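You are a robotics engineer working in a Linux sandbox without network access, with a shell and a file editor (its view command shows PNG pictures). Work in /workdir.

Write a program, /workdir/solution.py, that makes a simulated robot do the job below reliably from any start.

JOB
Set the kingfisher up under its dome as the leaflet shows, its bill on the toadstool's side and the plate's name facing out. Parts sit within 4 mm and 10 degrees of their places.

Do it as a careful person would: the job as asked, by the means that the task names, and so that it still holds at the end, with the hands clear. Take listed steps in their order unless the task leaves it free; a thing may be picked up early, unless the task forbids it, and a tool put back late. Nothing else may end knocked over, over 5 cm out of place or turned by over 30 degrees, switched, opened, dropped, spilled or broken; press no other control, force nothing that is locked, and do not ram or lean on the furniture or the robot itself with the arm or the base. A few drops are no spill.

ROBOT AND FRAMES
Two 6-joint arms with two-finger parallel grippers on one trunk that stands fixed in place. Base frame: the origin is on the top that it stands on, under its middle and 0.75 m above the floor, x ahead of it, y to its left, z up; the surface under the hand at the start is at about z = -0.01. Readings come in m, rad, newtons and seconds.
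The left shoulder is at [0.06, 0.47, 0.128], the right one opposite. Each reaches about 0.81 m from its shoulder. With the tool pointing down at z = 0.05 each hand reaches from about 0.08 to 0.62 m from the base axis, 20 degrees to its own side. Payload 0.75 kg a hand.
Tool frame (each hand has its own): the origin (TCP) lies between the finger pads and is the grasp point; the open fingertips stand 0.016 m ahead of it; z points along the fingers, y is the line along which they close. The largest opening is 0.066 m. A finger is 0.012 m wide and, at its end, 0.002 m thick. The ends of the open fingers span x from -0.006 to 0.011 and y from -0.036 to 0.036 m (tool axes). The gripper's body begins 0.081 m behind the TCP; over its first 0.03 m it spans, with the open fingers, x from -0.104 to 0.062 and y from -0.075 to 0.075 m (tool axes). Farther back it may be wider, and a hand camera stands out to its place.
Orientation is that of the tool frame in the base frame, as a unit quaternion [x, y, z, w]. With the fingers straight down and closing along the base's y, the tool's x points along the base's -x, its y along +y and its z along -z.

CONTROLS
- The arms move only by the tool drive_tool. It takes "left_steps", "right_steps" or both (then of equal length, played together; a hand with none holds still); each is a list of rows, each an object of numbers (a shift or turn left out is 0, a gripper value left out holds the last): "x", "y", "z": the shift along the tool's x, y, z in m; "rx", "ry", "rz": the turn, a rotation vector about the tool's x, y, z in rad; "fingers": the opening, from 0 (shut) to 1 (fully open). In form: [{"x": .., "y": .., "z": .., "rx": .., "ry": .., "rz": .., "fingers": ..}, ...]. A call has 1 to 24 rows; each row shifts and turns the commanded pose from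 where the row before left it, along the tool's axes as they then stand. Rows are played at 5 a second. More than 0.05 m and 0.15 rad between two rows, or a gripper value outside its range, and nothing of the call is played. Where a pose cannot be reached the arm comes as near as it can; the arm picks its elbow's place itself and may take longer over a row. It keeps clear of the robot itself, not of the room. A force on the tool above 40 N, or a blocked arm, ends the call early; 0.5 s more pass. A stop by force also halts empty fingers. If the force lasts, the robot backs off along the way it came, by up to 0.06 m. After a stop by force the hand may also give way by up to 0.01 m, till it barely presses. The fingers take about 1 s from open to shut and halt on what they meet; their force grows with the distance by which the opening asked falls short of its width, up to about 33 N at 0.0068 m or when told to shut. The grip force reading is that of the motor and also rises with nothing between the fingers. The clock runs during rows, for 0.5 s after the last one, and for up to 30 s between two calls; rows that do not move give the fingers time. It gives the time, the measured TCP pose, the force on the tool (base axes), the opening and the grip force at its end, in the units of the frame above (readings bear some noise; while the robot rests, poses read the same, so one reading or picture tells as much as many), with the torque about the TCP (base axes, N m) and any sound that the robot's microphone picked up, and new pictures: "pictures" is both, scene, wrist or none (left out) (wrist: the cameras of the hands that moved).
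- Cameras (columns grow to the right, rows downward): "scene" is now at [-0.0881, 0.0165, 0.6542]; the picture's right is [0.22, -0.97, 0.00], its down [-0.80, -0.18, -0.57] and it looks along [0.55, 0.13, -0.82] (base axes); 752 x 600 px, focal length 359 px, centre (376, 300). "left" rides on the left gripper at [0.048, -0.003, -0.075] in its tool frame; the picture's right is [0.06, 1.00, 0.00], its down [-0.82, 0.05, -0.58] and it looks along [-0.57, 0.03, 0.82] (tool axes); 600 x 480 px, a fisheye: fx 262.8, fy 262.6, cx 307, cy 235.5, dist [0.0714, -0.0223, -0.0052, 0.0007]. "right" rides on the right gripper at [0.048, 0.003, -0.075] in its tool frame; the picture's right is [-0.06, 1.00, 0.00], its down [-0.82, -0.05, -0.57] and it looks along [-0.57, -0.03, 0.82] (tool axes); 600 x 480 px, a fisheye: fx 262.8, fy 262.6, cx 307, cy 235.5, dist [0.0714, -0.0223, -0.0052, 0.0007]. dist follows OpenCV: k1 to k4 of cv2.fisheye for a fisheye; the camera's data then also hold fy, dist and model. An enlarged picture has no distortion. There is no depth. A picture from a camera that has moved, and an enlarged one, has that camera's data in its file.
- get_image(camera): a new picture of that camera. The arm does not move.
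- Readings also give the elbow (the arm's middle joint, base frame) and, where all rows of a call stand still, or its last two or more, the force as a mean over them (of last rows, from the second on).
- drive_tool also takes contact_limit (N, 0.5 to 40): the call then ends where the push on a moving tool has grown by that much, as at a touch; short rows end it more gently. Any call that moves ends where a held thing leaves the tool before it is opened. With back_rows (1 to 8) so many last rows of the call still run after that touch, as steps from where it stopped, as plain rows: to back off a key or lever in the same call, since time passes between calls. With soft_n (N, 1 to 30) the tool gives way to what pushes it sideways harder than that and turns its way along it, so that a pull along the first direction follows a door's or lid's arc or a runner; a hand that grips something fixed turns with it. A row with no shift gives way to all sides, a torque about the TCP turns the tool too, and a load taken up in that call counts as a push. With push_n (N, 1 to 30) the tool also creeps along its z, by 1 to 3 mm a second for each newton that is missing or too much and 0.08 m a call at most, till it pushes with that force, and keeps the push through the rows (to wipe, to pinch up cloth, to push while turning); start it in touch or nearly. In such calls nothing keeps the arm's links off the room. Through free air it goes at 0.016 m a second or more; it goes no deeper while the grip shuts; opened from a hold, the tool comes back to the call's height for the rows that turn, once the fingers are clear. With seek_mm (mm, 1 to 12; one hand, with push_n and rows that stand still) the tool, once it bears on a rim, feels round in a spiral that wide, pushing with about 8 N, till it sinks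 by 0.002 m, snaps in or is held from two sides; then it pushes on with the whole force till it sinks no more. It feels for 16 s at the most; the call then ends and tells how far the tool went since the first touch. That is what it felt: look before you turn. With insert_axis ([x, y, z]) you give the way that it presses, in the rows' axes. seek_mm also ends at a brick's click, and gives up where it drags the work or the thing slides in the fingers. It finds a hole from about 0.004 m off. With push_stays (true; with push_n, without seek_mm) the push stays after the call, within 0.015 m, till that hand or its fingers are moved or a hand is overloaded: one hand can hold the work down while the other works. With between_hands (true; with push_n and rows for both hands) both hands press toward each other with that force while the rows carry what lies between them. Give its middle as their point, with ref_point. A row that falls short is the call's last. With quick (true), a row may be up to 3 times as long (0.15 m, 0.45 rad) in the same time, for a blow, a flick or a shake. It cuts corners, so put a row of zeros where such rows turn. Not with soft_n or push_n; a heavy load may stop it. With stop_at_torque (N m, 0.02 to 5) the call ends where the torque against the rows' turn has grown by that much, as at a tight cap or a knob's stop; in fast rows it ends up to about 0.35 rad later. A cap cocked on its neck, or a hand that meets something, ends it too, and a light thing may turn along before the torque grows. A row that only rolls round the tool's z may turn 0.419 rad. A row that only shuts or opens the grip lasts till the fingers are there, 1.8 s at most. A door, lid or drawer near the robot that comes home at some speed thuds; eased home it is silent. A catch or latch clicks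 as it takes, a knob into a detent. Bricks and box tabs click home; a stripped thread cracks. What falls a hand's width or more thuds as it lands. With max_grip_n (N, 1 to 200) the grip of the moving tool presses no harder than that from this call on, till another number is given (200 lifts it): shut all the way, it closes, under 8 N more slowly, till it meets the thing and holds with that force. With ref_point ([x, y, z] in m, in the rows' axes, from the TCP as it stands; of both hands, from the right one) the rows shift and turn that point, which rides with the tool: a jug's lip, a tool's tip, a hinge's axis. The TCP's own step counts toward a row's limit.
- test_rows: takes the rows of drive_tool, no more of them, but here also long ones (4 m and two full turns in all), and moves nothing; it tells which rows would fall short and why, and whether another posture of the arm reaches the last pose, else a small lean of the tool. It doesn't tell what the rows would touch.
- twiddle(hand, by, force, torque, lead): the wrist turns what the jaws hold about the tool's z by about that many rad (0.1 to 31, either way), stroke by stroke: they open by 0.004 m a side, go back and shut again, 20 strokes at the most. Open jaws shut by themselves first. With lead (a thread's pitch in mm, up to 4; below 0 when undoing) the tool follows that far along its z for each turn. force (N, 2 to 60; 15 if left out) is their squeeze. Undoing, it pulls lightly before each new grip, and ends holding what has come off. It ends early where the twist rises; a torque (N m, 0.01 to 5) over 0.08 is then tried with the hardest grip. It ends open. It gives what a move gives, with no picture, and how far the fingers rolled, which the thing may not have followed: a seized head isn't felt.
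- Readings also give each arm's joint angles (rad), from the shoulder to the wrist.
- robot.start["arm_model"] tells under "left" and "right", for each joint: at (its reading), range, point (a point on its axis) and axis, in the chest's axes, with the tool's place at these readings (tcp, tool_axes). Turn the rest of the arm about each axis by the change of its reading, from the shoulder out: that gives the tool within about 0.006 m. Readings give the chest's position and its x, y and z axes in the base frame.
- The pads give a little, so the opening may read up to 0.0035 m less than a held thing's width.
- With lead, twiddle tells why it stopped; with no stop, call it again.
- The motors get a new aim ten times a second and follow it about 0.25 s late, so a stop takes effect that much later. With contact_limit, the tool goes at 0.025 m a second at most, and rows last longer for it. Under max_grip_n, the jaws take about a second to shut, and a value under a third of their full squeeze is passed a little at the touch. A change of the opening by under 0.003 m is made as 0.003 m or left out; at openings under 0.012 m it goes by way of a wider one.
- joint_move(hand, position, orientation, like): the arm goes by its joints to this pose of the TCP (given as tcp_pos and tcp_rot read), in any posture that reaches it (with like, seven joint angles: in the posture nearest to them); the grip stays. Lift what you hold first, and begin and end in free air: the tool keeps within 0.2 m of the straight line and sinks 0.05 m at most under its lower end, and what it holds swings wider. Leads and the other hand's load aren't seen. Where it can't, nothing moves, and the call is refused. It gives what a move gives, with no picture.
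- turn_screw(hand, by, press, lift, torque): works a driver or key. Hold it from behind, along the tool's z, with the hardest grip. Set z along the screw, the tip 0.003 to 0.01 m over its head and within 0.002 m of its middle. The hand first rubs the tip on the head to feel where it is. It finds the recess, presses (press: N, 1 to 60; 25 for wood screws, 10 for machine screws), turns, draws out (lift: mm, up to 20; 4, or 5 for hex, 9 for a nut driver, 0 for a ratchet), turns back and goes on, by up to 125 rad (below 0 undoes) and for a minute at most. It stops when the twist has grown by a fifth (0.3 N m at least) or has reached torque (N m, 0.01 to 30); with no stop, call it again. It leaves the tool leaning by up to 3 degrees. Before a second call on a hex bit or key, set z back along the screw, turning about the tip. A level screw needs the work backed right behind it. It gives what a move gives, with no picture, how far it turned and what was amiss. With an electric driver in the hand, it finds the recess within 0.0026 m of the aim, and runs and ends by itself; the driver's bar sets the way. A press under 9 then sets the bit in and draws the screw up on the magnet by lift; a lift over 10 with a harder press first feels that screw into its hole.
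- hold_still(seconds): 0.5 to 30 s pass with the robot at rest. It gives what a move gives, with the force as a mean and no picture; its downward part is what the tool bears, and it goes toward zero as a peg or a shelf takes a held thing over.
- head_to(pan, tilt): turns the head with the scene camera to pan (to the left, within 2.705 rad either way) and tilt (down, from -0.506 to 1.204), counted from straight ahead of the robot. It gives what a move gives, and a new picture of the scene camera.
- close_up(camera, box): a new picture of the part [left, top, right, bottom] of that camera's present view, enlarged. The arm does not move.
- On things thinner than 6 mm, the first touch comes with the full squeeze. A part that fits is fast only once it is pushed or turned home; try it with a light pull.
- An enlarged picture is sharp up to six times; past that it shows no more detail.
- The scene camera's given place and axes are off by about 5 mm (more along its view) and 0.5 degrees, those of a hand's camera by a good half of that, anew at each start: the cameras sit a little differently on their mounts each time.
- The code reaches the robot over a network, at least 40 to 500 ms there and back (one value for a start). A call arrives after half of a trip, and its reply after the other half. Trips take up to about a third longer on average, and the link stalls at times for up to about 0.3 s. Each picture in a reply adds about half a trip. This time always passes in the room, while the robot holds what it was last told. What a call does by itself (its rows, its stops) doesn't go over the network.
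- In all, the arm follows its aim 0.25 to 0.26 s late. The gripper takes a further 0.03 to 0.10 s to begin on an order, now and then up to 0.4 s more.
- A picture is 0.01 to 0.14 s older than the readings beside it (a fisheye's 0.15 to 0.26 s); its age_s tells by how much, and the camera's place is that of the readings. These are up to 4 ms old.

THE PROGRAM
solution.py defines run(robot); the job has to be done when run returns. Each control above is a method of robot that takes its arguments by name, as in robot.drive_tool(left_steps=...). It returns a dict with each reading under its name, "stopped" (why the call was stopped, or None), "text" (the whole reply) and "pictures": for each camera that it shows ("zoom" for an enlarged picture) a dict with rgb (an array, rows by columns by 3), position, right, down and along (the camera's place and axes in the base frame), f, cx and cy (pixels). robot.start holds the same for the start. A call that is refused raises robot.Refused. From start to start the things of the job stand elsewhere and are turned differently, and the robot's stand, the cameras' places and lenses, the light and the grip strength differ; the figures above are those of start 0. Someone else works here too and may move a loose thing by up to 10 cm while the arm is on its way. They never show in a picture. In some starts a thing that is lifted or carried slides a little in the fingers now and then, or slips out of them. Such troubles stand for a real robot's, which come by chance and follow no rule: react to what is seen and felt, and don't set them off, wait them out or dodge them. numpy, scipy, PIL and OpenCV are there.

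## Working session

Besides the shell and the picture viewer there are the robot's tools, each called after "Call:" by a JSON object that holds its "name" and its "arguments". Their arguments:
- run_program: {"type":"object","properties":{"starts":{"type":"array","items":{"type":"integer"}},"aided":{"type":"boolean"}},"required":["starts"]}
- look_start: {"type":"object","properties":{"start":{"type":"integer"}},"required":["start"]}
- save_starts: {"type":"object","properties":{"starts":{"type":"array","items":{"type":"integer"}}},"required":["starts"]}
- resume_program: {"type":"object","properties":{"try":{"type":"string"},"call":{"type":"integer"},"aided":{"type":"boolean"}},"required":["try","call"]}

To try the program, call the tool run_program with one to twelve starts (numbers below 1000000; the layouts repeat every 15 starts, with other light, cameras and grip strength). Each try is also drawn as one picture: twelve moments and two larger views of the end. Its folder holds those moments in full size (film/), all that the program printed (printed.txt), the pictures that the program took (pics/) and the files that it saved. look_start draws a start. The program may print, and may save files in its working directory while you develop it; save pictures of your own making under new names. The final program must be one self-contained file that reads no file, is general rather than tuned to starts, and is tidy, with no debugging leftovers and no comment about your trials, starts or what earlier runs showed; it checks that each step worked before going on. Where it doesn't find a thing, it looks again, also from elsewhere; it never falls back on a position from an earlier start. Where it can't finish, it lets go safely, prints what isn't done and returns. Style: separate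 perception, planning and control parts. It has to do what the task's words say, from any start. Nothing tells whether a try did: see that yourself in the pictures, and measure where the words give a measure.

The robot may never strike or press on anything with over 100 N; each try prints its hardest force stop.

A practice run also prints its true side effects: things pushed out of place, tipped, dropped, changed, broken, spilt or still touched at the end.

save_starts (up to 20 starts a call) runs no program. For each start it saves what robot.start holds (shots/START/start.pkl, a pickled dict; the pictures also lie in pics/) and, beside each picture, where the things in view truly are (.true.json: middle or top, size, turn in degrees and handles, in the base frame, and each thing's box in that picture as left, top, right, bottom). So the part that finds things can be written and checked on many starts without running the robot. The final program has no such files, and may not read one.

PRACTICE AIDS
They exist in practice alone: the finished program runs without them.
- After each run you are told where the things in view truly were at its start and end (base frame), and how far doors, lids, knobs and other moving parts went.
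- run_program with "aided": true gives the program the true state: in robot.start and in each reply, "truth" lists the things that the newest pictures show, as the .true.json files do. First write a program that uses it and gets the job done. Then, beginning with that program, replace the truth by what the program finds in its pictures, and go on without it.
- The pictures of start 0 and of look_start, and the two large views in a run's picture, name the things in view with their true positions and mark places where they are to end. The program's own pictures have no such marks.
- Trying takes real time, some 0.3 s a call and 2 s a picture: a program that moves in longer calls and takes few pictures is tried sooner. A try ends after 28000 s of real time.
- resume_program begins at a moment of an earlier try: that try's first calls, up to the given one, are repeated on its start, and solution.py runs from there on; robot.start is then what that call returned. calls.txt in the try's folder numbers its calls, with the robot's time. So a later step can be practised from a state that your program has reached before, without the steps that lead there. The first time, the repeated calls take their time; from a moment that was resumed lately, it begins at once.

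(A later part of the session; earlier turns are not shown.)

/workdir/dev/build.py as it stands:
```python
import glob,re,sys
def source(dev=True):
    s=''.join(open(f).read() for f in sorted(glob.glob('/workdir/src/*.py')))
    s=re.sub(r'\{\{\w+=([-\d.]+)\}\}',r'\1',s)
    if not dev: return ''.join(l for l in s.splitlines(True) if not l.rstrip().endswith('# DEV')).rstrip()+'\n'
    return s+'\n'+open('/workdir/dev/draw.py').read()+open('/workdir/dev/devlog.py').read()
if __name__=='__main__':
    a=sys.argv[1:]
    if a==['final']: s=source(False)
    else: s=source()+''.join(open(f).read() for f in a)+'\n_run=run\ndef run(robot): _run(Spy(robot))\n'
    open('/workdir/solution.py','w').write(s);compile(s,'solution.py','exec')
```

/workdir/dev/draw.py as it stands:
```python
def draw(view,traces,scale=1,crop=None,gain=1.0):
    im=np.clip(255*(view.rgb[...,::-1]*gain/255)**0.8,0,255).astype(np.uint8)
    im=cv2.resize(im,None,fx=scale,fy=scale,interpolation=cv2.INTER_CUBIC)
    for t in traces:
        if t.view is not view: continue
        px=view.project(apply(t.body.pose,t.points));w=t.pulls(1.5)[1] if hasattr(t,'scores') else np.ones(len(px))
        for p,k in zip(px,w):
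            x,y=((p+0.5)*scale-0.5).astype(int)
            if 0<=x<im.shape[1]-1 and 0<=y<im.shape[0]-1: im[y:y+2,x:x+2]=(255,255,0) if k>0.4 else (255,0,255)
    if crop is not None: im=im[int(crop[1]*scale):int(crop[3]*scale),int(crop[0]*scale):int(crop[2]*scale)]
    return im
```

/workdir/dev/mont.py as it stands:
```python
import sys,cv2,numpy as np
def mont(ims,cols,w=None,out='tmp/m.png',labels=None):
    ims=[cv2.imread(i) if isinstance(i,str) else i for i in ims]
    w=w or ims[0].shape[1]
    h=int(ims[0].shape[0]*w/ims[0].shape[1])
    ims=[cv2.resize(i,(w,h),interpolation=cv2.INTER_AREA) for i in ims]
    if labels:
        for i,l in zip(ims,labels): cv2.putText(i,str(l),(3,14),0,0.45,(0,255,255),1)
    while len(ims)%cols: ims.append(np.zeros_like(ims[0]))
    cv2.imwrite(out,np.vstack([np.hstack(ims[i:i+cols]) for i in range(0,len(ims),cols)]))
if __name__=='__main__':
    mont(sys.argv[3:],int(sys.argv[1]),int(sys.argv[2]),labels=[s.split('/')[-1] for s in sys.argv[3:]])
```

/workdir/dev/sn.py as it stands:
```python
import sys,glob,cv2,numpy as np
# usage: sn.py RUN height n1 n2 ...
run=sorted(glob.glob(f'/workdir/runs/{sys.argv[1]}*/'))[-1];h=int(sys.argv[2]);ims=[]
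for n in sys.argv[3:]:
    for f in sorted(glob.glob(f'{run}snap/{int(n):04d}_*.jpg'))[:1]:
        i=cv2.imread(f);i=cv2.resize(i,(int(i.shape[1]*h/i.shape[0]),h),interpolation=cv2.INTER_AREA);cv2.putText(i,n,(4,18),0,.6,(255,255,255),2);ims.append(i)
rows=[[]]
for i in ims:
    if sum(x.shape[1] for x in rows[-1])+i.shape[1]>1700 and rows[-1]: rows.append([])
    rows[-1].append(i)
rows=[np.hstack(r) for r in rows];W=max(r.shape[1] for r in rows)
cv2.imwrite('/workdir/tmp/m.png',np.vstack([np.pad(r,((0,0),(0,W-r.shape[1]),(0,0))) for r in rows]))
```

```bash
cd /workdir && cat dev/sq dev/lg dev/ev; grep -n "def stump_shape" -A22 src/25_models.py; cat src/30_track.py
```

```text
#!/bin/bash
dev/sm $1 | python3 -c "
import sys,re
for l in sys.stdin:
    l=re.sub(r'(<\d+:([^>]*)>)((s* <\d+:\2>)+)',lambda m:m[1]+'x%d'%(1+m[3].count('<')),l)
    print(re.sub(r'\b(the|is) ','',l).rstrip())
"
#!/bin/bash
# usage: lg RUN from to [pattern]
f=$(ls -d runs/$1*/ | tail -1)log.txt
sed 's/np.float64//g; s/  */ /g; s/\[ /[/g; s/ \]/]/g; s/\. / /g; s/\.\]/]/g' $f | awk -v a=${2:-0} -v b=${3:-99999} -v all=${ALL:-0} '{t=$1; if (substr(t,1,1)=="~" && !all) next; gsub(/[^0-9]/,"",t); if (t+0>=a && t+0<=b) print}' | grep -E "${4:-.}" | sed -E 's/^(~?)\[([0-9]+) [0-9]+s\]/\1\2/' | cut -c1-${W:-160}
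#!/bin/bash
# only the eventful steps of runs
for r in "$@"; do dev/sm $r | python3 -c "
import sys,re
for l in sys.stdin:
    if l[:2]=='==': print(l[7:].strip()[5:],end=':');continue
    print(''.join('|'+s.strip() for s in l.split('|') if re.search(r'[<(]|v-|#[1-9]|#0\.[5-9]| [lr]0 | r12|vl.*vl|llll',s)))
"; done
51:def stump_shape():
52-    """Two seven-sided columns make the fourteen ridges."""
53-    tiers = ([(18.75, 0), (15.03, 8.86)], [(15.03, 8.86), (15.62, STUMP_HEIGHT)])
54-    trunk = [turned(tier, "bark", sides=7, phase=phase) for tier in tiers for phase in (0.25, 0.75)]
55-    tenon = box((-7.91, 7.91), (-4.94, 4.94), (-14.87, 0), "wood")
56-    holes = [Hole(ring(1.76, 30.88, at=(0, y))) for y in (-WIRE_Y, WIRE_Y)]
57-    return Shape(trunk + [tenon], holes, margin=0.2, ragged=True, reversible=True)
58-
59-
60-def bulrush_shape():
61-    peg = turned([(1.41, -15), (1.97, -13.9), (1.97, 0)], "stem", sides=12)
62-    collar = turned([(4.37, 0), (4.37, 3.96)], "stem")
63-    stalk = turned([(1.99, 3.96), (2.04, 66.44)], "stem", sides=12)
64-    spike = turned([(4.21, 66.44), (6.41, 68.96), (6.41, 96.89), (2.84, 101.08)], "bark")
65-    tip = turned([(0.8, 101.08), (0.8, 109.78)], "stem", sides=8)
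66-    return Shape([peg, collar, stalk, spike, tip], margin=0.5, lathed=True)
67-
68-
69-def toadstool_shape():
70-    """The crown of the cap is left untraced, as its spots blur the outline."""
71-    peg = turned([(1.76, -15), (3.06, -12.99), (3.06, 0)], "cream")
72-    foot = turned([(6.57, 0), (5.11, 6.29)], "cream")
73-    stalk = turned([(5.11, 6.29), (4.85, 18)], "cream")
# ----------------------------------------------------------------------------
# Perception: fitting shapes to the edges in pictures
# ----------------------------------------------------------------------------

def tones(rgb):
    """Log brightness, log red/green and log blue/green."""
    logs = np.log(np.asarray(rgb, np.float32) + 10)
    return np.stack([logs.mean(-1), logs[..., 0] - logs[..., 1], logs[..., 2] - logs[..., 1]], -1)


def likeness(tone, limits):
    """1 for a tone within a colour's limits, falling to 0 outside them."""
    outside = np.maximum(np.maximum(limits[..., 0] - tone, tone - limits[..., 1]), 0)
    return np.exp(-0.5 * ((outside / TONE_TOLERANCE) ** 2).sum(-1))


class Body:
    """Something with a pose: a thing with a shape, or a camera without one.

    The pose of a body that rides on another is given in that one's frame.
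    """

    def __init__(self, name, shape, pose=IDENTITY, rides_on=None):
        self.name, self.shape, self.local, self.rides_on = name, shape, pose, rides_on

    @property
    def pose(self):
        return self.local if self.rides_on is None else self.rides_on.pose @ self.local

    @pose.setter
    def pose(self, pose):
        self.local = pose if self.rides_on is None else inverse(self.rides_on.pose) @ pose

    @property
    def corners(self):
        return apply(self.pose, self.shape.corners)

    @property
    def bottom(self):
        return self.corners[:, 2].min()

    def ride_on(self, carrier):
        pose, self.rides_on = self.pose, carrier
        self.pose = pose

    def chain(self):
        """The body and all that carries it."""
        return [self] + ([] if self.rides_on is None else self.rides_on.chain())


def gap(first, second):
    """About the least distance between two bodies; it is only exact where they are close."""
    centres = apply(first.pose, first.shape.centre) - apply(second.pose, second.shape.centre)
    apart = length(centres) - first.shape.radius - second.shape.radius
    if apart > 0.03:
        return apart
    least = 0.03
    for body, other in ((first, second), (second, first)):
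        points = apply(inverse(other.pose) @ body.pose, body.shape.skin)
        for solid in other.shape.solids:
            near = points[length(points - solid.centre) < solid.radius + least]
            least = solid.distance(near).min(initial=least)
    return least


def hidden_share(eye, points, screens):
    """The share of the points that some bodies hide from an eye."""
    hidden = np.zeros(len(points), bool)
    for body in screens:
        back = inverse(body.pose)
        for solid in [] if body.shape.clear else body.shape.solids:
            entry, leave = solid.stretch(apply(back, eye), unit(points - eye) @ back[:3, :3].T, body.shape.margin)
            hidden |= entry < np.minimum(leave, length(points - eye))
    return hidden.mean()


class View:
    """A picture without distortion, and the body of the camera that took it."""

    def __init__(self, picture, camera, gains=1.0):
        self.rgb = np.asarray(picture["rgb"], np.float32) * np.float32(gains)
        self.smooth = cv2.GaussianBlur(self.rgb, (0, 0), 0.7)
        self.f = picture["f"]
        self.centre = np.array([picture["cx"], picture["cy"]]) - 0.5
        self.size = np.array(self.rgb.shape[1::-1])
        self.camera = camera

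    @property
    def eye(self):
        return self.camera.pose[:3, 3]

    def project(self, points):
        local = apply(inverse(self.camera.pose), points)
        return self.centre + self.f * local[..., :2] / np.maximum(local[..., 2:], 1e-4)

    def holds(self, pixels, border=0):
        return ((pixels >= border) & (pixels <= self.size - 1 - border)).all(-1)

    def on_level(self, pixels, z):
        """The points at height z that the pixels show."""
        pixels, pose = np.asarray(pixels, float), self.camera.pose
        rays = np.concatenate([(pixels - self.centre) / self.f, np.ones_like(pixels[..., :1])], -1)
        rays = rays @ pose[:3, :3].T
        return pose[:3, 3] + rays * (z - pose[2, 3]) / np.minimum(rays[..., 2:], -1e-3)

    def colours_at(self, pixels):
        flat = pixels.reshape(len(pixels), -1, 2).astype(np.float32)
        found = cv2.remap(self.smooth, flat, None, cv2.INTER_LINEAR, borderMode=cv2.BORDER_REPLICATE)
        return found.reshape(pixels.shape[:-1] + (3,))

    def share(self, colour):
        return np.float32(likeness(tones(self.smooth), np.array(COLOURS[colour])))

    def mask(self, colour):
        return np.uint8(self.share(colour) > 0.7)


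class Trace:
    """The edge points of one body that a view should show, and the picture's edges near them."""

    SPACING = 5

    def __init__(self, view, body, others):
        self.view, self.body = view, body
        pose, eye = body.pose, view.eye
        found = [edges.seen_from(apply(inverse(pose), eye)) for edges in body.shape.traced]
        group = np.concatenate([np.full(len(f[0]), i) for i, f in enumerate(found)])
        points, tangents, outward, outline = (np.concatenate(column) for column in zip(*found))
        pixels = view.project(apply(pose, points))
        keep = np.flatnonzero(view.holds(pixels, 5))
        cells = np.c_[pixels[keep] // self.SPACING, group[keep]] @ [1, 1e3, 1e6]
        keep = keep[np.unique(cells, return_index=True)[1]]
        hidden, blends = self._sight(eye, apply(pose, points[keep]), group[keep], others)
        hidden |= blends & body.shape.ragged
        keep = keep[~hidden]
        self.points, self.pixels, self.group = points[keep], pixels[keep], group[keep]
        self.contrasts = outline[keep] & ~blends[~hidden] & (not body.shape.clear)
        along = unit(view.project(apply(pose, self.points + 1e-4 * tangents[keep])) - self.pixels)
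        out = view.project(apply(pose, self.points + 1e-4 * unit(outward[keep]))) - self.pixels
        normals = np.c_[along[:, 1], -along[:, 0]]
        self.normals = normals * np.where((normals * out).sum(1) < 0, -1, 1)[:, None]

    def _sight(self, eye, points, group, others):
        """Which points are hidden, and which lie before a background of their own colour."""
        traced = self.body.shape.traced
        colours = np.array([edges.colour for edges in traced])[group]
        reach, rays = length(points - eye), unit(points - eye)
        hidden, blends = np.zeros(len(points), bool), np.zeros(len(points), bool)
        behind = np.full(len(points), np.inf)
        for body in [self.body] + [other for other in others if other is not self.body]:
            if body.shape.clear or body is self.view.camera.rides_on:
                continue
            own, back = body is self.body, inverse(body.pose)
            local_eye, local_rays = apply(back, eye), rays @ back[:3, :3].T
            for solid in body.shape.solids:
                entry, leave = solid.stretch(local_eye, local_rays,
                                             -0.03 * MM if own else body.shape.margin)
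                hit = entry < leave
                slack = np.where(own & (colours == "hole"), 8 * MM, 0.05 * MM)
                hidden |= hit & (entry < reach - slack)
                nearest = hit & (entry < behind)
                behind[nearest] = entry[nearest]
                blends[nearest] = colours[nearest] == solid.colour
        return hidden, blends

    def search(self, reach):
        """Find the likeliest edges within `reach` pixels across each point."""
        steps = np.arange(-reach - 5, reach + 6)
        along = self.normals[:, ::-1] * [1, -1]
        grid = (self.pixels[:, None, None] + steps[:, None, None] * self.normals[:, None, None]
                + np.linspace(-3, 3, 5)[:, None] * along[:, None, None])
        profile = self.view.colours_at(grid).mean(2)
        level = uniform_filter1d(profile.mean(-1), 9, axis=1) + 20
        jump = length(np.gradient(profile, axis=1))
        limits = np.array([COLOURS[edges.colour] for edges in self.body.shape.traced])[self.group]
        own = likeness(tones(uniform_filter1d(profile, 3, axis=1)), limits[:, None])
        band = np.array([isinstance(edges, GlassRim) for edges in self.body.shape.traced])[self.group]
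        if band.any():
            jump[band] = self._paleness(profile[band])
            own[band] = np.roll(own[band], -3, axis=1)
        before, middle, after = jump[:, 4:-6], jump[:, 5:-5], jump[:, 6:-4]
        strength = (middle / level[:, 5:-5]) ** 2
        faint = 0.015 if self.body.shape.clear else 0.04
        score = strength / (strength + faint ** 2) * (0.03 + 0.97 * own[:, 2:-8])
        score *= 1 - 0.7 * self.contrasts[:, None] * own[:, 8:-2]
        score *= (middle >= before) & (middle > after) & self.view.holds(grid[:, 5:-5, 2], 2)
        best = np.argsort(-score, axis=1)[:, :5]
        fraction = 0.5 * (before - after) / np.minimum(before - 2 * middle + after, -1e-6)
        self.offsets = np.take_along_axis(steps[5:-5] + np.clip(fraction, -0.5, 0.5), best, 1)
        self.scores = np.take_along_axis(score, best, 1)

    def _paleness(self, profile):
        """By how much a band as wide as the dome's rim is paler than both its sides."""
        depth = length(self.body.pose[:3, 3] - self.view.eye)
        half = int(np.clip(0.5 * GlassRim.WIDTH * self.view.f / depth + 2, 2, 5))
        pale = gaussian_filter1d(profile @ (-0.2, 0.3, 0.7), 0.3 * half, axis=1)
        inner, outer = np.roll(pale, half, axis=1), np.roll(pale, -half, axis=1)
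        return np.maximum(pale - (inner + outer) / 2 - 0.35 * abs(inner - outer), 0)

    def pulls(self, blur):
        """How far each point is drawn along its normal (pixels), and with what weight."""
        moved = self.view.project(apply(self.body.pose, self.points)) - self.pixels
        gaps = self.offsets - (moved * self.normals).sum(1)[:, None]
        votes = self.scores ** 2 * np.exp(-0.5 * (gaps / blur) ** 2)
        total = votes.sum(1)
        return (votes * gaps).sum(1) / (total + 1e-12), total / (total + 0.08)

    def slopes(self, free):
        """How each point moves along its normal as each free body shifts and turns."""
        camera, points = self.view.camera.pose, apply(self.body.pose, self.points)
        local = apply(inverse(camera), points)
        depth = np.maximum(local[:, 2:], 1e-3)
        push = np.c_[self.normals, -(self.normals * local[:, :2] / depth).sum(1)]
        push = (push * self.view.f / depth) @ camera[:3, :3].T
        columns = []
        for body in free:
            sign = int(body in self.body.chain()) - int(body in self.view.camera.chain())
            columns.append(sign * np.c_[push, np.cross(points - body.pose[:3, 3], push)])
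        return np.hstack(columns)


class Belief:
    """How far a body may be from its expected pose (else its present one), in mm and degrees.

    Shift and turn count along the axes of `frame` (given in the body's own) and about its origin.
    """

    def __init__(self, body, shift, turn, frame=IDENTITY, expected=None):
        self.body, self.frame = body, frame
        self.expected = body.local if expected is None else expected
        self.spread = np.r_[np.broadcast_to(shift, 3) * MM, np.broadcast_to(turn, 3) * DEG]
        if body.shape is not None and body.shape.lathed:
            self.spread[5] = 0.01 * DEG

    def terms(self):
        """The scaled deviation from the expected pose, and its slopes."""
        error = difference(inverse(self.expected @ self.frame) @ self.body.local @ self.frame, np.eye(4))
        pose = self.body.pose
        frame = pose @ self.frame
        axes, arm = frame[:3, :3].T, frame[:3, 3] - pose[:3, 3]
        slopes = np.block([[axes, np.cross(arm, axes)], [np.zeros((3, 3)), axes]])
        return error / self.spread, slopes / self.spread[:, None]


def fit(views, traced, others, beliefs, reaches=(16, 8, 4, 3)):
    """Move the bodies of `beliefs` till the edges of `traced` lie on those in the views.

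    `others` only hide things. Returns the traces of the last pass.
    """
    free = [belief.body for belief in beliefs]
    traces = []
    for reach in reaches:
        traces = [Trace(view, body, traced + others) for view in views for body in traced]
        traces = [trace for trace in traces if len(trace.points)]
        for trace in traces:
            trace.search(reach)
        for blur in np.geomspace(0.6 * reach, max(0.2 * reach, 0.8), 6 if free else 0):
            normal, right = np.zeros((6 * len(free),) * 2), np.zeros(6 * len(free))
            for trace in traces:
                pull, weight = trace.pulls(blur)
                slopes = trace.slopes(free)
                weighted = slopes.T * weight / (0.5 + blur) ** 2
                normal += weighted @ slopes
                right += weighted @ pull
            for i, belief in enumerate(beliefs):
                error, slopes = belief.terms()
                block = slice(6 * i, 6 * i + 6)
                normal[block, block] += slopes.T @ slopes
                right[block] -= slopes.T @ error
            steps = np.linalg.solve(normal, right).reshape(-1, 6)
            for body, step in sorted(zip(free, steps), key=lambda pair: -len(pair[0].chain())):
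                body.pose = nudged(body.pose, step[:3], step[3:])
    return traces


def support(traces, body=None, view=None):
    """The share of the expected edge points (of one body, in one view) that the pictures confirm."""
    weights = [trace.pulls(1.5)[1] for trace in traces if body in (None, trace.body) and view in (None, trace.view)]
    return sum(weight.sum() for weight in weights) / (sum(map(len, weights)) + 8)
```

```bash
cd /workdir && W=170 dev/lg 032_start9 0 140 "stump|FAIL|NOTE|seat|shut|TRUE|true" | head -40
```

```text
13 bird block [216.7 369.8 13 0.1 -0.1 -96.7] [('bird block', 0.89), ('stump', 0.73), ('bird', 0.78), ('plate', 0.83)]
16 grip stump left 12.00 0.13 [10.1 5.1 130.3 -16.6 69.2 154.5] tilt 28.00
20 stump sup [87 75] [-75 -0 -0.1 0.6 0.5 0.1] held [-24.1 28.9 68.9] [4.8 5.7 4.7 -1.9 1.6 1.2] 49.00 [6 2 2]
23 stump sup [87 73] [-75 -0 -0.1 0.4 0.5 -0.1] held [-10 9.4 46.3] [4.9 6.4 4.9 -1.8 1.5 1.1] 49.00 [1 2 4]
28 stump sup [85 70] [-75 -0 -0.1 0.3 0.6 0] held [-1.1 -0.1 21.8] [5.3 6.1 4.8 -1.7 1.5 1] 49.00 [8 -0 -3]
29 shut 28.60 [7 0 0]
31 stump sup [86 70] [-75.6 0.5 21.1 0.5 0.5 -0.3] held [-0.6 0.4 22] [5.1 6.8 4.7 -1.6 1.5 1.2] 28.60 [0 -2 -6]
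38 FAILURE DROPPED
49 shows stump bird block 0.02 [225 444.4 13.9 -1.4 0.5 -96.4]
51 shows stump None 0.65 [312.7 196.6 26.7 -0.5 0.4 -58.1]
53 grip stump left 12.00 0.08 [-35.2 28 94.3 -24.1 69.7 123.8] tilt 24.00
58 stump lying sup 0.72 [312.7 196.4 27.1 0.8 -0.1 -57.9] [3.6 8.3 3.5 -1.7 0.4 0.7] [-1 1 2]
61 stump lying sup 0.74 [313.1 196.4 27.7 0.8 0 -58] [3.4 8.5 3.2 -1.7 0.4 0.7] [3 -1 4]
68 stump lying sup 0.73 [313 195.7 27.9 0.7 -0.1 -58] [3.4 8.5 3.2 -1.7 0.4 0.7] [-5 3 -0]
70 shut 29.00 [-5 6 2]
71 seat stump plinth 0.05 [-44 46.2 64.3 -16.3 89.5 140.7]
73 stump sup [79 72] [9.3 1.2 51.8 0.7 0.8 1.2] held [-0.2 1.4 22.3] [7.1 7.3 3.6 -1.7 0.6 0.9] 29.00 [-9 9 -3]
77 stump sup [81 74] [5.6 0.6 24.6 -0.5 -0.3 -0.4] held [-0.2 1.1 22.2] [7.2 7 3.3 -1.7 0.7 0.9] 29.00 [8 -8 -1]
80 stump sup [80 83 73 65] [5.6 0.3 17.3 -0.3 -1 -0.4] held [-0 1.2 22.3] [7.4 6.7 3.4 -1.6 0.8 0.9] 29.00 [0 0 2]
82 stump sup [81 75] [5.8 0.7 15.1 1 -0.4 -0.4] held [-0.2 1.4 22.1] [7.4 6.8 3.3 -1.6 0.8 0.9] 29.00 [3 -0 11]
85 stump sup [80 84 72 68] [7.4 1 24.8 0.2 -1.1 -0.3] held [-0 1.3 22.3] [7.4 6.6 3.2 -1.7 0.7 0.9] 29.00 [-1 2 -6]
89 stump sup [81 83 74 70] [6.5 -0.3 16.7 0.1 -1.1 -0.2] held [0 1.3 22.3] [7.4 7 3.3 -1.8 0.8 0.9] 29.00 [-2 2 1]
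91 stump sup [80 70] [6.4 -0.3 14.9 0.4 -0.9 0.1] held [-0 1.3 22.1] [7.5 6.9 3.5 -1.7 0.6 0.8] 29.00 [0 1 10]
94 stump sup [82 84 74 70] [7.4 0.5 23 -0.4 -1.2 -0.1] held [-0 1.3 22.3] [7.3 6.7 3.4 -1.7 0.6 0.9] 29.00 [-1 1 -5]
103 stump sup [77 84 72 67] [6.3 1 18.6 -0.7 -1.5 0.1] held [-0 1.1 22.3] [7.3 6.9 3.7 -1.7 0.7 0.9] 29.00 [1 -0 2]
106 stump sup [79 84 72 68] [5.4 0.2 18.6 -0.1 -1.3 -0.1] held [-0.1 1.3 22.3] [7.2 6.9 3.1 -1.7 0.8 1] 29.00 [6 -6 -2]
108 stump sup [80 72] [4.6 0 15 0.2 -1.3 0.8] held [-0.1 1.2 22] [7.3 6.8 3.3 -1.6 0.8 0.9] 29.00 [1 -1 11]
111 stump sup [81 84 72 70] [4.2 -0.4 22.3 -0.6 -1.6 0.2] held [-0 0.8 21.7] [7.7 6.6 3.9 -1.7 0.6 0.9] 29.00 [2 -2 -4]
119 stump sup [80 83 73 68] [5.6 0.1 17.1 0.3 -1.6 0] held [-0 1.3 22] [7.4 6.5 3.3 -1.7 0.7 0.9] 29.00 [-2 1 -5]
121 stump sup [79 72] [4.9 -0.4 14.7 -2 -1.8 0.6] held [-0 1.1 21.5] [7.6 6.7 3.4 -1.6 0.7 0.8] 29.00 [5 -1 13]
124 stump sup [82 84 73 69] [4.6 -1 23.8 -2.3 -2.2 0.1] held [-0 1.1 21.6] [7.6 6.7 3.3 -1.7 0.8 1] 29.00 [0 -1 -5]
130 stump sup [81 84 70 67] [6 -0.6 16.9 -0.3 0.3 0] held [-0.1 1.1 21.6] [7.1 7 3.5 -1.7 0.7 0.8] 29.00 [-6 5 -0]
132 stump sup [81 71] [6 -0 15 -0.2 -0.7 0.9] held [0 1 21.3] [7 7 3.3 -1.6 0.7 0.8] 29.00 [6 -4 14]
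135 stump sup [82 84 75 69] [4.4 -0.6 24.6 0.4 -0.6 0.4] held [0.1 1.1 21.4] [6.9 6.9 3.6 -1.6 0.8 0.9] 28.80 [-2 2 -5]
```

```bash
cd /workdir && python3 dev/sn.py 032_start9 400 51 58 80 ; ls runs/032_start9/snap | sed -n 8,30p | tr '\n' ' '
```

```text
0012_groundwork_block.pkl 0013_bird_block.jpg 0013_bird_block.pkl 0014_dome.jpg 0014_dome.pkl 0014_whole.jpg 0014_whole.pkl 0020_stump.jpg 0020_stump.pkl 0023_stump.jpg 0023_stump.pkl 0028_stump.jpg 0028_stump.pkl 0031_stump.jpg 0031_stump.pkl 0045_plinth.jpg 0045_plinth.pkl 0046_groundwork_block.jpg 0046_groundwork_block.pkl 0047_bird_block.jpg 0047_bird_block.pkl 0048_dome.jpg 0048_dome.pkl 
```

View /workdir/tmp/m.png

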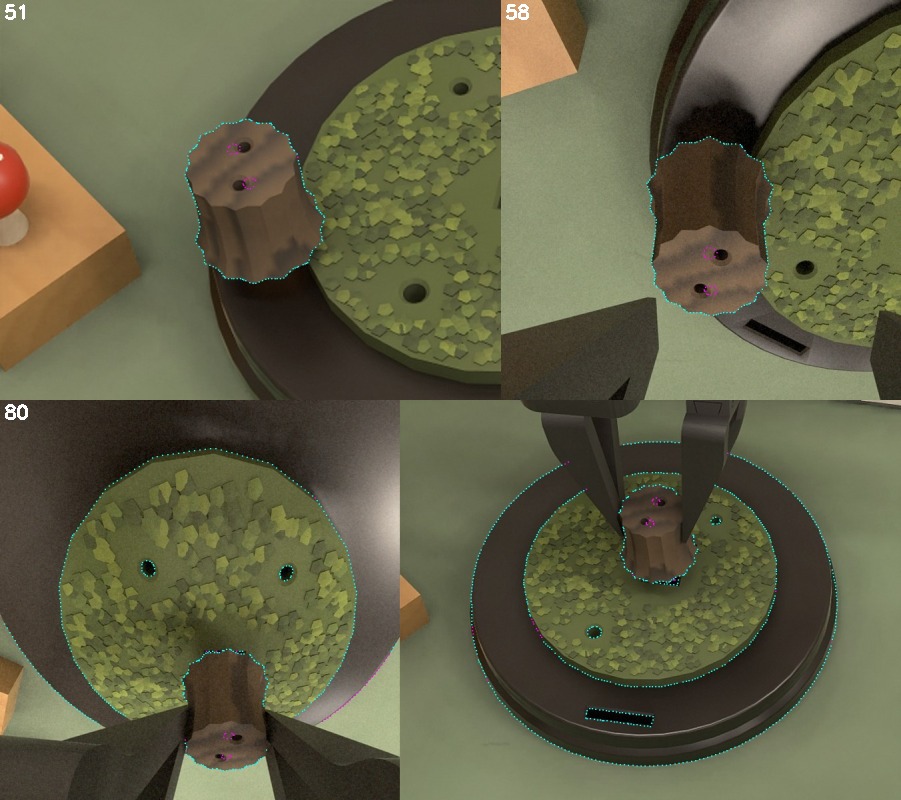

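```bash
cd /workdir && for s in 3 5; do W=150 dev/lg 032_start$s 36 90 "stump|FAIL|NOTE|seat|shut" | grep -v block| head -9; done; W=150 dev/lg 032_start1/ 36 200 "stump|FAIL|NOTE|seat|shut" | grep -v block| head -24
```

```text
48 shows stump None 0.51 [252.6 439.6 34.7 34.9 107.7 98.7]
50 grip stump left 12.00 0.32 [18.6 24.7 115.3 -21.9 81.1 -19.8] tilt 47.99
54 stump lying sup 0.44 [244.9 434.1 37.7 35.1 87.6 104.3] [-3.9 -12.2 -5.7 5.7 0.1 -0.9] [3 0 4]
57 stump lying sup 0.16 [244.4 431.4 35.4 22.4 88.8 99] [-6.7 -10.4 -6.5 5.3 -0.3 -2.2] [0 0 4]
57 FAILURE the stump is not where it was
66 shows stump None 0.52 [252.6 439.5 34.9 35.2 107.9 98.2]
68 grip stump left 12.00 0.35 [16.7 19.5 118.4 -20.3 75.6 -22.5] tilt 55.99
72 stump lying sup 0.41 [244.6 433.7 35.4 47 84 117.3] [-4.1 -11.9 -4.3 5.6 0.5 -1.5] [2 1 3]
72 FAILURE the stump is not where it was
36 stump sup [85 72] [-75.3 0.3 20.3 0 0.8 0.1] held [-0 -0 21] [6.9 1 2.4 -1.7 -1.3 1.8] 28.50 [-0 0 -6]
42 FAILURE DROPPED
55 shows stump None 0.59 [295 332.8 17 113 -69.9 69.7]
57 grip stump left 12.00 3.04 [-29.5 17.2 113 -8.4 59.7 33.6] tilt 112.00
61 stump lying sup 0.24 [292.1 343.1 31.9 110.7 -79.9 73.1] [6.1 2.9 4.4 2.1 -1.2 1.9] [-2 1 1]
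61 FAILURE the stump is not where it was
70 shows stump None 0.56 [294.8 332.7 17.2 112.8 -70.3 69.9]
72 grip stump left 12.00 3.06 [-26.5 13.4 118.1 -14.3 52.8 39.9] tilt 120.00
76 stump lying sup 0.23 [290 346.3 31.2 108.9 -69.2 74.7] [6.5 3.1 2.7 1.8 -1.4 1.3] [5 -2 1]sed: can't read runs/032_start1/snap/log.txt: No such file or directory
```

```bash
cd /workdir && python3 dev/mont.py 3 400 runs/032_start3/snap/0048_stump.jpg runs/032_start3/snap/0054_stump.jpg runs/032_start3/snap/0057_stump.jpg runs/032_start5/snap/0055_stump.jpg runs/032_start5/snap/0061_stump.jpg runs/032_start5/snap/0076_stump.jpg; sed 's/np.float64//g; s/  */ /g' runs/032_start1/log.txt | grep -v '^~' | grep -E "stump|FAIL|NOTE|seat|shut" | grep -v block | sed -n 7,32p | cut -c1-140
```

```text
[41 62s] FAILURE DROPPED
[54 74s] shows stump None 0.87 [ 290.1 632.8 17.4 -134.6 -119.2 0.3]
[56 97s] grip stump left 12.00 2.70 [ 35.7 16.8 118.9 -0.9 48.5 -8.2] tilt 176.00
[60 107s] stump lying sup 0.85 [ 289.2 631.8 17.4 -134.1 -119.8 0. ] [ 2.2 0. 11.7 0.2 -0.2 -0.5] [1. 0. 4.]
[63 112s] stump lying sup 0.88 [ 289.5 631.8 17.5 -134.4 -119.7 0.1] [ 2. -0. 11.7 0.2 -0.2 -0.5] [2. 1. 4.]
[68 118s] stump lying sup 0.85 [289.5 631.7 17.4 134.4 119.7 -0. ] [ 2. -0.1 11.7 0.2 -0.2 -0.5] [-6. -4. 2.]
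[70 123s] shut 28.40 [-0. -0. 3.]
[71 125s] seat stump plinth inf [-53.3 96.4 50.8 177.9 150.7 -3. ]
[71 125s] NOTE lay down [458.6 241.7 18.9 134.3 119.8 -0.2]
[76 169s] RESULT stump False [-139.9 122. 3.6 -6.6 -179.8 -0.9]
[76 169s] FAILURE the stump is not in its place
[85 177s] shows stump None 0.00 [ 289.1 631.5 19. -134.5 -119.2 0.4]
[88 177s] shows stump None 0.86 [ 457.8 239.8 17.5 -122.1 132.2 0.3]
[90 197s] grip stump left 12.00 2.73 [-28.1 40.5 80.6 -4.5 58.3 -98.3] tilt 176.00
[94 209s] stump lying sup 0.84 [ 458.3 240.5 17.6 -122. 132.1 -0.2] [ 3.6 0.8 11.2 0.8 0.4 -0.5] [ 0. -1. 3.]
[97 214s] stump lying sup 0.87 [ 457.8 240.6 17.1 -121.9 132.3 -0. ] [ 3.8 0.3 11.2 0.8 0.5 -0.5] [-4. 3. 1.]
[105 223s] stump lying sup 0.83 [ 458. 240.9 17.8 -121.9 132.2 -0.3] [ 3.8 0.4 11.2 0.8 0.4 -0.5] [11. -5. -2.]
[107 228s] shut 28.20 [-8. 4. 2.]
[108 230s] seat stump plinth inf [ -51.9 92.7 63.2 -176.7 150.7 155. ]
[108 230s] NOTE lay down [ 458.7 241.8 18.6 -122. 132.1 -0.5]
[113 269s] RESULT stump False [-138.9 121.5 3.1 -179. 3.6 -0.3]
[113 269s] FAILURE the stump is not in its place
[122 277s] shows stump None 0.86 [ 460.2 241.1 17.3 -123.8 130.6 0.3]
[124 283s] grip stump left 12.00 2.73 [-29.2 43.1 75.9 -2. 64.9 154.8] tilt -176.00
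[129 300s] stump lying sup 0.00 [ 458.8 240.5 19. 123.6 -130.8 -0.8] [ 0.5 2.2 10.2 -0.8 0.8 -0.7] [-3. 1. 2.]
[129 300s] FAILURE the stump is not where it was
```

View /workdir/tmp/m.png

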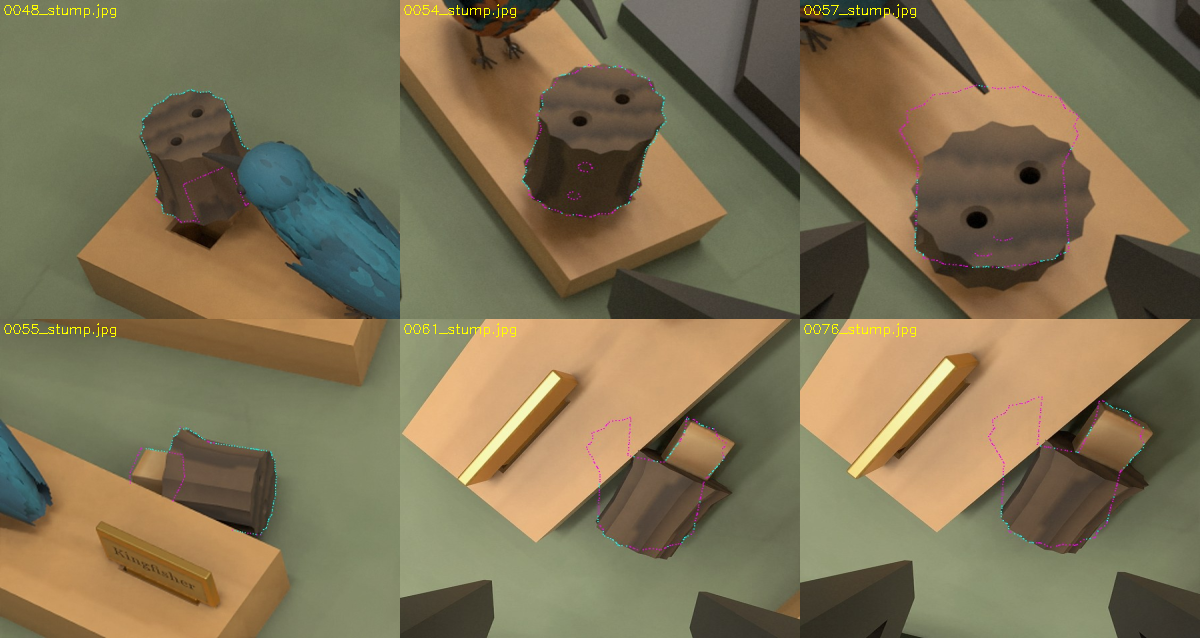

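```bash
cd /workdir && ALL=1 W=150 dev/lg 032_start3 215 230 | head -30; sed -n 220,227p runs/032_start3/calls.txt | cut -c1-200; echo; sed 's/np.float64//g; s/  */ /g' runs/032_start13/log.txt | grep -v '^~' | grep -E "plate|FAIL|NOTE|shut" | grep -v " block \[" | tail -42 | head -26 | cut -c1-140
```

```text
~215 move [-3.3 0.9 -1.9 5 0.9 -9] [1 1 1 0 0 0] [1.7 1.7 5.6 -1.3 2.9 4.3 2.3 -0.2 1.9 -1.7 3.4 0.8]
~215 settle [0.2 -0.6 0] [-0.5 0.2 0.6]
~216 best_fit bulrush [0.64]
~216 best_fit bulrush [0.63, 0.6, 0.5, 0.51, 0.52]
216 bulrush lying sup 0.64 [420.4 350.5 -3.4 22.1 101 -93] [4.4 -6.4 -1.8 0.2 4.5 -4] [0 -0 3]
~217 move [-1.8 0 2.3 2.4 -5.7 -4.1] [-1 1 1 1 -1 1] [-0.5 2.2 4.4 -1.3 2.9 4.3 0.9 0.2 1 -1.7 3.4 0.8]
218 shut 2.90 [4 -1 11]
~219 move [0.6 -2.1 0.7 2.1 0.8 -2.7] [0 -1 -1 1 1 -1] [-0.5 2.2 4.4 -1.3 2.9 4.3 0.9 0.2 1 -1.7 3.4 0.8]
219 seat bulrush plinth inf [-41.5 48.5 132.1 -173.9 92.9 3.1]
219 NOTE lay down [134.9 231.7 -6.5 -16.6 92.4 -60.2]
~219 route 26.08 0.09
~224 move [-2.4 -4.5 7.3 5.3 -7.5 -7.4] [-1 1 1 1 -1 -1] [-0.6 1.6 3 -0.5 1.3 3 0.8 -0.4 -0.3 -1 1.8 -0.4]
~224 settle [-0.3 0.8 -0.3] [0.2 0.3 -0]
~225 move [5.4 12.3 4.8 -6.9 -13.1 9.3] [-1 1 1 1 -1 -1] [-1.7 -1.3 7.7 2.9 -2 -0.4 -0.8 -2.5 3 1.4 -3 -5.3]
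226 REPLY drive_tool {'stopped': 'stopped in row 1 (left hand): the force on the tool passed its limit at 52 N (the readings are from after the stop);
226 FAILURE the arm was stopped: stopped in row 1 (left hand): the force on the tool passed its limit at 52 N (the readings are from after the stop); 
227 REPLY drive_tool {'stops so far': '1, the hardest at 52 N'}
~227 move [17 2.3 10.8 -12.7 -2.2 5.6] [-1 -1 -1 -1 1 1] [-1.7 -1.3 7.7 2.9 -2 -0.4 -0.8 -2.5 3 1.4 -3 -5.3]
~227 route 23.06 0.04
228 REPLY drive_tool {'stops so far': '1, the hardest at 52 N'}
229 REPLY drive_tool {'stops so far': '1, the hardest at 52 N'}
230 REPLY joint_move {'stops so far': '1, the hardest at 52 N'}
220 422.9 s drive_tool
221 428.4 s drive_tool
222 433.9 s drive_tool
223 438.2 s drive_tool
224 441.5 s drive_tool
225 444.0 s drive_tool
226 444.9 s drive_tool
227 447.1 s drive_tool

[909 1360s] shows plate bird block 0.24 [ 113. 137.1 8.3 2.8 -6.1 -103.5]
[911 1360s] shows plate None 0.86 [249.8 187.9 -15.2 -76.6 59.8 -55.1]
[913 1380s] grip plate left 12.00 1.73 [-37.9 37.2 96.6 -30. 71.9 -37.8] tilt 56.00
[917 1387s] plate lying sup 0.74 [246.5 187.1 -16.2 60.2 81.5 78.5] [-9.5 -7.6 2.2 -0.1 0.4 0.5] [-3. 2. 1.]
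[920 1393s] plate lying sup 0.74 [246.9 186.8 -13.8 58.7 76.5 81.6] [-9.4 -7.6 2.3 -0.1 0.4 0.5] [3. 1. 3.]
[926 1400s] plate lying sup 0.66 [246.7 186.5 -11.4 45. 71.9 80.8] [-9.3 -7.5 2.9 -0. 0.4 0.5] [-3. 3. 1.]
[934 1411s] plate lying sup 0.74 [248. 185.1 -13.7 58.7 80.1 78. ] [-9.2 -6. 5.6 0.1 0.5 0.4] [-3. 8. 13.]
[936 1416s] plate lying sup 0.69 [246.9 186.6 -11. 46.5 72.5 81.3] [-9.5 -7.5 2.3 -0.1 0.4 0.5] [-6. 9. 8.]
[936 1416s] FAILURE the fingers do not get round the plate
[945 1425s] shows plate None 0.86 [249.2 187.5 -14.2 64.1 82.1 81.1]
[947 1433s] grip plate left 12.00 1.96 [-40.8 33.3 99.6 -25.6 65.6 -42.3] tilt 64.00
[951 1440s] plate lying sup 0.72 [246.6 187.2 -15.4 62. 81.6 78.6] [-9.2 -7.3 3.8 -0.2 0.5 0.4] [-1. 2. 2.]
[954 1445s] plate lying sup 0.63 [247.1 186.7 -10.7 44.7 73.4 80.4] [-9.3 -7.4 3.7 -0.2 0.5 0.4] [2. 0. 4.]
[960 1456s] plate lying sup 0.77 [247.8 185.8 -10.9 64.3 86.7 72.7] [-8.3 -5.7 7.2 -0.1 0.6 0.3] [ 6. -7. -2.]
[967 1468s] plate lying sup 0.69 [246.9 187.2 -11.5 45.9 73. 81. ] [-9.6 -7.3 2.7 -0.2 0.5 0.3] [ 6. -6. -4.]
[971 1476s] plate lying sup 0.77 [248.1 185.7 -11.4 64.6 86.3 73.5] [-8.3 -5.8 7.1 -0.1 0.6 0.3] [-2. -5. 8.]
[971 1476s] FAILURE the fingers do not get round the plate
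[980 1485s] shows plate None 0.87 [249.5 187.7 -14.7 64. 82. 81.1]
[982 1492s] grip plate left 12.00 2.02 [-37.9 37.2 96.6 -29.9 71.9 -37.8] tilt 56.00
[986 1500s] plate lying sup 0.75 [246.5 186.9 -16.5 60.1 81.6 78.4] [-9.2 -7.6 2.3 -0.1 0.4 0.7] [-2. 1. 2.]
[989 1505s] plate lying sup 0.76 [246.3 186.5 -13.7 58.9 76.6 81.3] [-9.1 -7.7 2.3 -0.1 0.4 0.7] [-0. 1. 2.]
[993 1511s] plate lying sup 0.66 [246.8 186.3 -11.3 45.5 71.3 81.4] [-9. -7.6 2.9 -0. 0.4 0.7] [ 6. -4. -3.]
[995 1515s] plate lying sup 0.71 [247.8 185.2 -13.4 59.4 80.7 77.1] [-8.8 -6.2 5.6 0.1 0.5 0.6] [ 7. -3. -1.]
[998 1521s] plate lying sup 0.70 [246.7 186.7 -11.3 46.4 72.8 81. ] [-9.2 -7.7 2.2 -0.1 0.4 0.7] [ 0. -0. 3.]
[998 1521s] FAILURE the fingers do not get round the plate
[1007 1530s] shows plate None 0.86 [249.5 187.7 -14.8 64. 82. 81. ]
```

```bash
cd /workdir && cat src/35_search.py | sed -n 1,80p; ls dev; cat dev/base.py
```

```text
# ----------------------------------------------------------------------------
# Perception: searching for things whose place is not known
# ----------------------------------------------------------------------------

def grid(*axes):
    return np.stack(np.meshgrid(*axes, indexing="ij"), -1)


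def span(limit, step):
    return np.arange(-round(limit / step), round(limit / step) + 1) * step


def moves_in(frame, x=(0,), y=(0,), z=(0,), rx=(0,), ry=(0,), rz=(0,)):
    """Every combination of these shifts (mm) and turns (degrees) in a frame, as poses."""
    combined = grid(x, y, z, rx, ry, rz).reshape(-1, 6)
    moves = np.tile(np.eye(4), (len(combined), 1, 1))
    moves[:, :3, :3] = Rotation.from_rotvec(combined[:, 3:] * DEG).as_matrix()
    moves[:, :3, 3] = combined[:, :3] * MM
    return frame @ moves @ inverse(frame)


def apply_all(moves, points):
    return points @ moves[:, :3, :3].transpose(0, 2, 1) + moves[:, None, :3, 3]


def sample(image, pixels):
    return cv2.remap(image, pixels.astype(np.float32), None, cv2.INTER_LINEAR)


class EdgeMap:
    """How strongly, and in which direction, edges run near each pixel of a view."""

    def __init__(self, view, spread):
        self.view = view
        level = cv2.blur(view.smooth.mean(-1), (9, 9))[..., None] + 20
        down, right = np.array(np.gradient(view.smooth, axis=(0, 1))) / level
        tensor = np.dstack([(right * right - down * down).sum(-1), 2 * (right * down).sum(-1)])
        energy = (right * right + down * down).sum(-1)
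        tensor, energy = (cv2.GaussianBlur(image, (0, 0), spread) for image in (tensor, energy))
        self.field = tensor / (energy + 2 * np.percentile(energy, 25) + 1e-5)[..., None]

    def best(self, trace, moves, count=1, group=None):
        """The moves that lay a trace (or one of its edge groups) on edges best, with their scores."""
        chosen = np.flatnonzero((trace.group == group) | (group is None))
        chosen = chosen[::1 + len(chosen) // 150]
        if len(chosen) < 10:
            return []
        points, (x, y) = apply(trace.body.pose, trace.points[chosen]), trace.normals[chosen].T
        pixels = self.view.project(apply_all(moves, points))
        found = sample(self.field, pixels)
        agreement = (found * np.c_[x * x - y * y, 2 * x * y]).sum(-1)
        scores, matches = np.maximum(4 * agreement - 3 * length(found), 0).mean(1), []
        for _ in range(count):
            at = scores.argmax()
            matches.append((moves[at], scores[at]))
            scores[length(pixels[:, ::8] - pixels[at, ::8]).mean(1) < 8] = -1
        return matches


class TopView:
    """A view of the table, redrawn from above as if everything lay at one height."""

    CELL = 4 * MM

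    def __init__(self, view, level):
        self.places = grid(np.arange(-0.15, 0.85, self.CELL), np.arange(-0.6, 0.7, self.CELL), [level])[:, :, 0]
        self.tones = tones(sample(view.smooth, view.project(self.places)))

    def matches(self, pattern, radius, yaws, count=1):
        """The best poses of a pattern: x and y in mm to weights by colour."""
        steps = span(radius, self.CELL) / MM
        around = grid(steps, steps, [0])[:, :, 0]
        shares = {colour: likeness(self.tones, np.array(COLOURS[colour])).astype(np.float32)
                  for colour in pattern(steps, steps)}
        scores = []
        for yaw in yaws:
            local = apply(upright((0, 0, 0), -yaw), around)
            weights = pattern(local[..., 0], local[..., 1])
            total = sum(np.maximum(weight, 0).sum() for weight in weights.values())
            scores.append(sum(cv2.filter2D(shares[colour], -1, np.float32(weight / total))
base.py
build.py
devlog.py
draw.py
ev
exlib.py
exp1.py
exp2.py
exp3.py
exp4.py
exp5.py
exp6.py
exp7.py
hl.py
ins
kin0.py
lg
lint.py
mock.py
mont.py
pm.py
relook.py
rl
slides
sm
sn.py
sq
stuck
sub.py
import glob,json,pickle,os,sys
sys.path.insert(0,'/workdir/dev')
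from mont import mont
from build import source
open('/workdir/tmp/_all.py','w').write(source());exec(compile(source(),'/workdir/tmp/_all.py','exec'))
def log(*a,level=1): print(*a)
def snap(*a): pass
np.set_printoptions(suppress=True,precision=2,linewidth=200)
def loadpic(p):
    p=p.replace('.png','');j=json.load(open(p+'.json'));j['rgb']=cv2.imread(p+'.png')[...,::-1].copy();return j
def campose(j):
    T=np.eye(4);T[:3,:3]=Rotation.from_matrix(np.c_[j['right'],j['down'],j['along']]).as_matrix();T[:3,3]=j['position'];return T
def loadview(p):
    j=loadpic(p);v=View(j,Body('cam',None,campose(j)));v.given=campose(j);v.path=p;return v
exec(open('/workdir/dev/draw.py').read())
def d6(a,b=np.eye(4)): d=difference(a,b);return np.r_[d[:3]/MM,d[3:]/DEG]
def loadsnap(p):
    d=pickle.load(open(glob.glob(p)[0],'rb'));vs=[]
    for v in d['views']:
        v['rgb']=cv2.imdecode(v['jpg'],1);vs.append(View(v,Body(v['name'],None,v['pose'])))
    return vs,d['bodies']
def raw(v,g=1): return np.clip(v.rgb[...,::-1]*g,0,255).astype(np.uint8)
```

```bash
cd /workdir && ls runs/032_start3/snap | grep -E "^02[3-4].*jpg" | tr '\n' ' '; python3 dev/mont.py 3 400 $(ls runs/032_start3/snap/02[34]*whole.jpg | head -1) $(ls runs/032_start3/snap/02[34]*bulrush.jpg | head -2| tail -1) runs/032_start13/snap/0911_plate.jpg runs/032_start13/snap/0920_plate.jpg runs/032_start13/snap/0926_plate.jpg runs/032_start13/snap/0934_plate.jpg; grep "REPLY drive_tool {'stopped" runs/032_start3/log.txt | cut -c1-600
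```

```text
0232_plinth.jpg 0233_groundwork_block.jpg 0234_bird_block.jpg 0235_dome.jpg 0236_bulrush.jpg 0237_bulrush.jpg 0239_bulrush.jpg 0239_whole.jpg 0245_bird_block.jpg 0246_bulrush.jpg 0249_bulrush.jpg [226 445s] REPLY drive_tool {'stopped': 'stopped in row 1 (left hand): the force on the tool passed its limit at 52 N (the readings are from after the stop); the commanded pose is now the measured one', 'stops so far': '1, the hardest at 52 N', 'stopped in row 1 (left hand)': 'the force on the tool passed its limit at 52 N (the readings are from after the stop); the commanded pose is now the measured one'}
```

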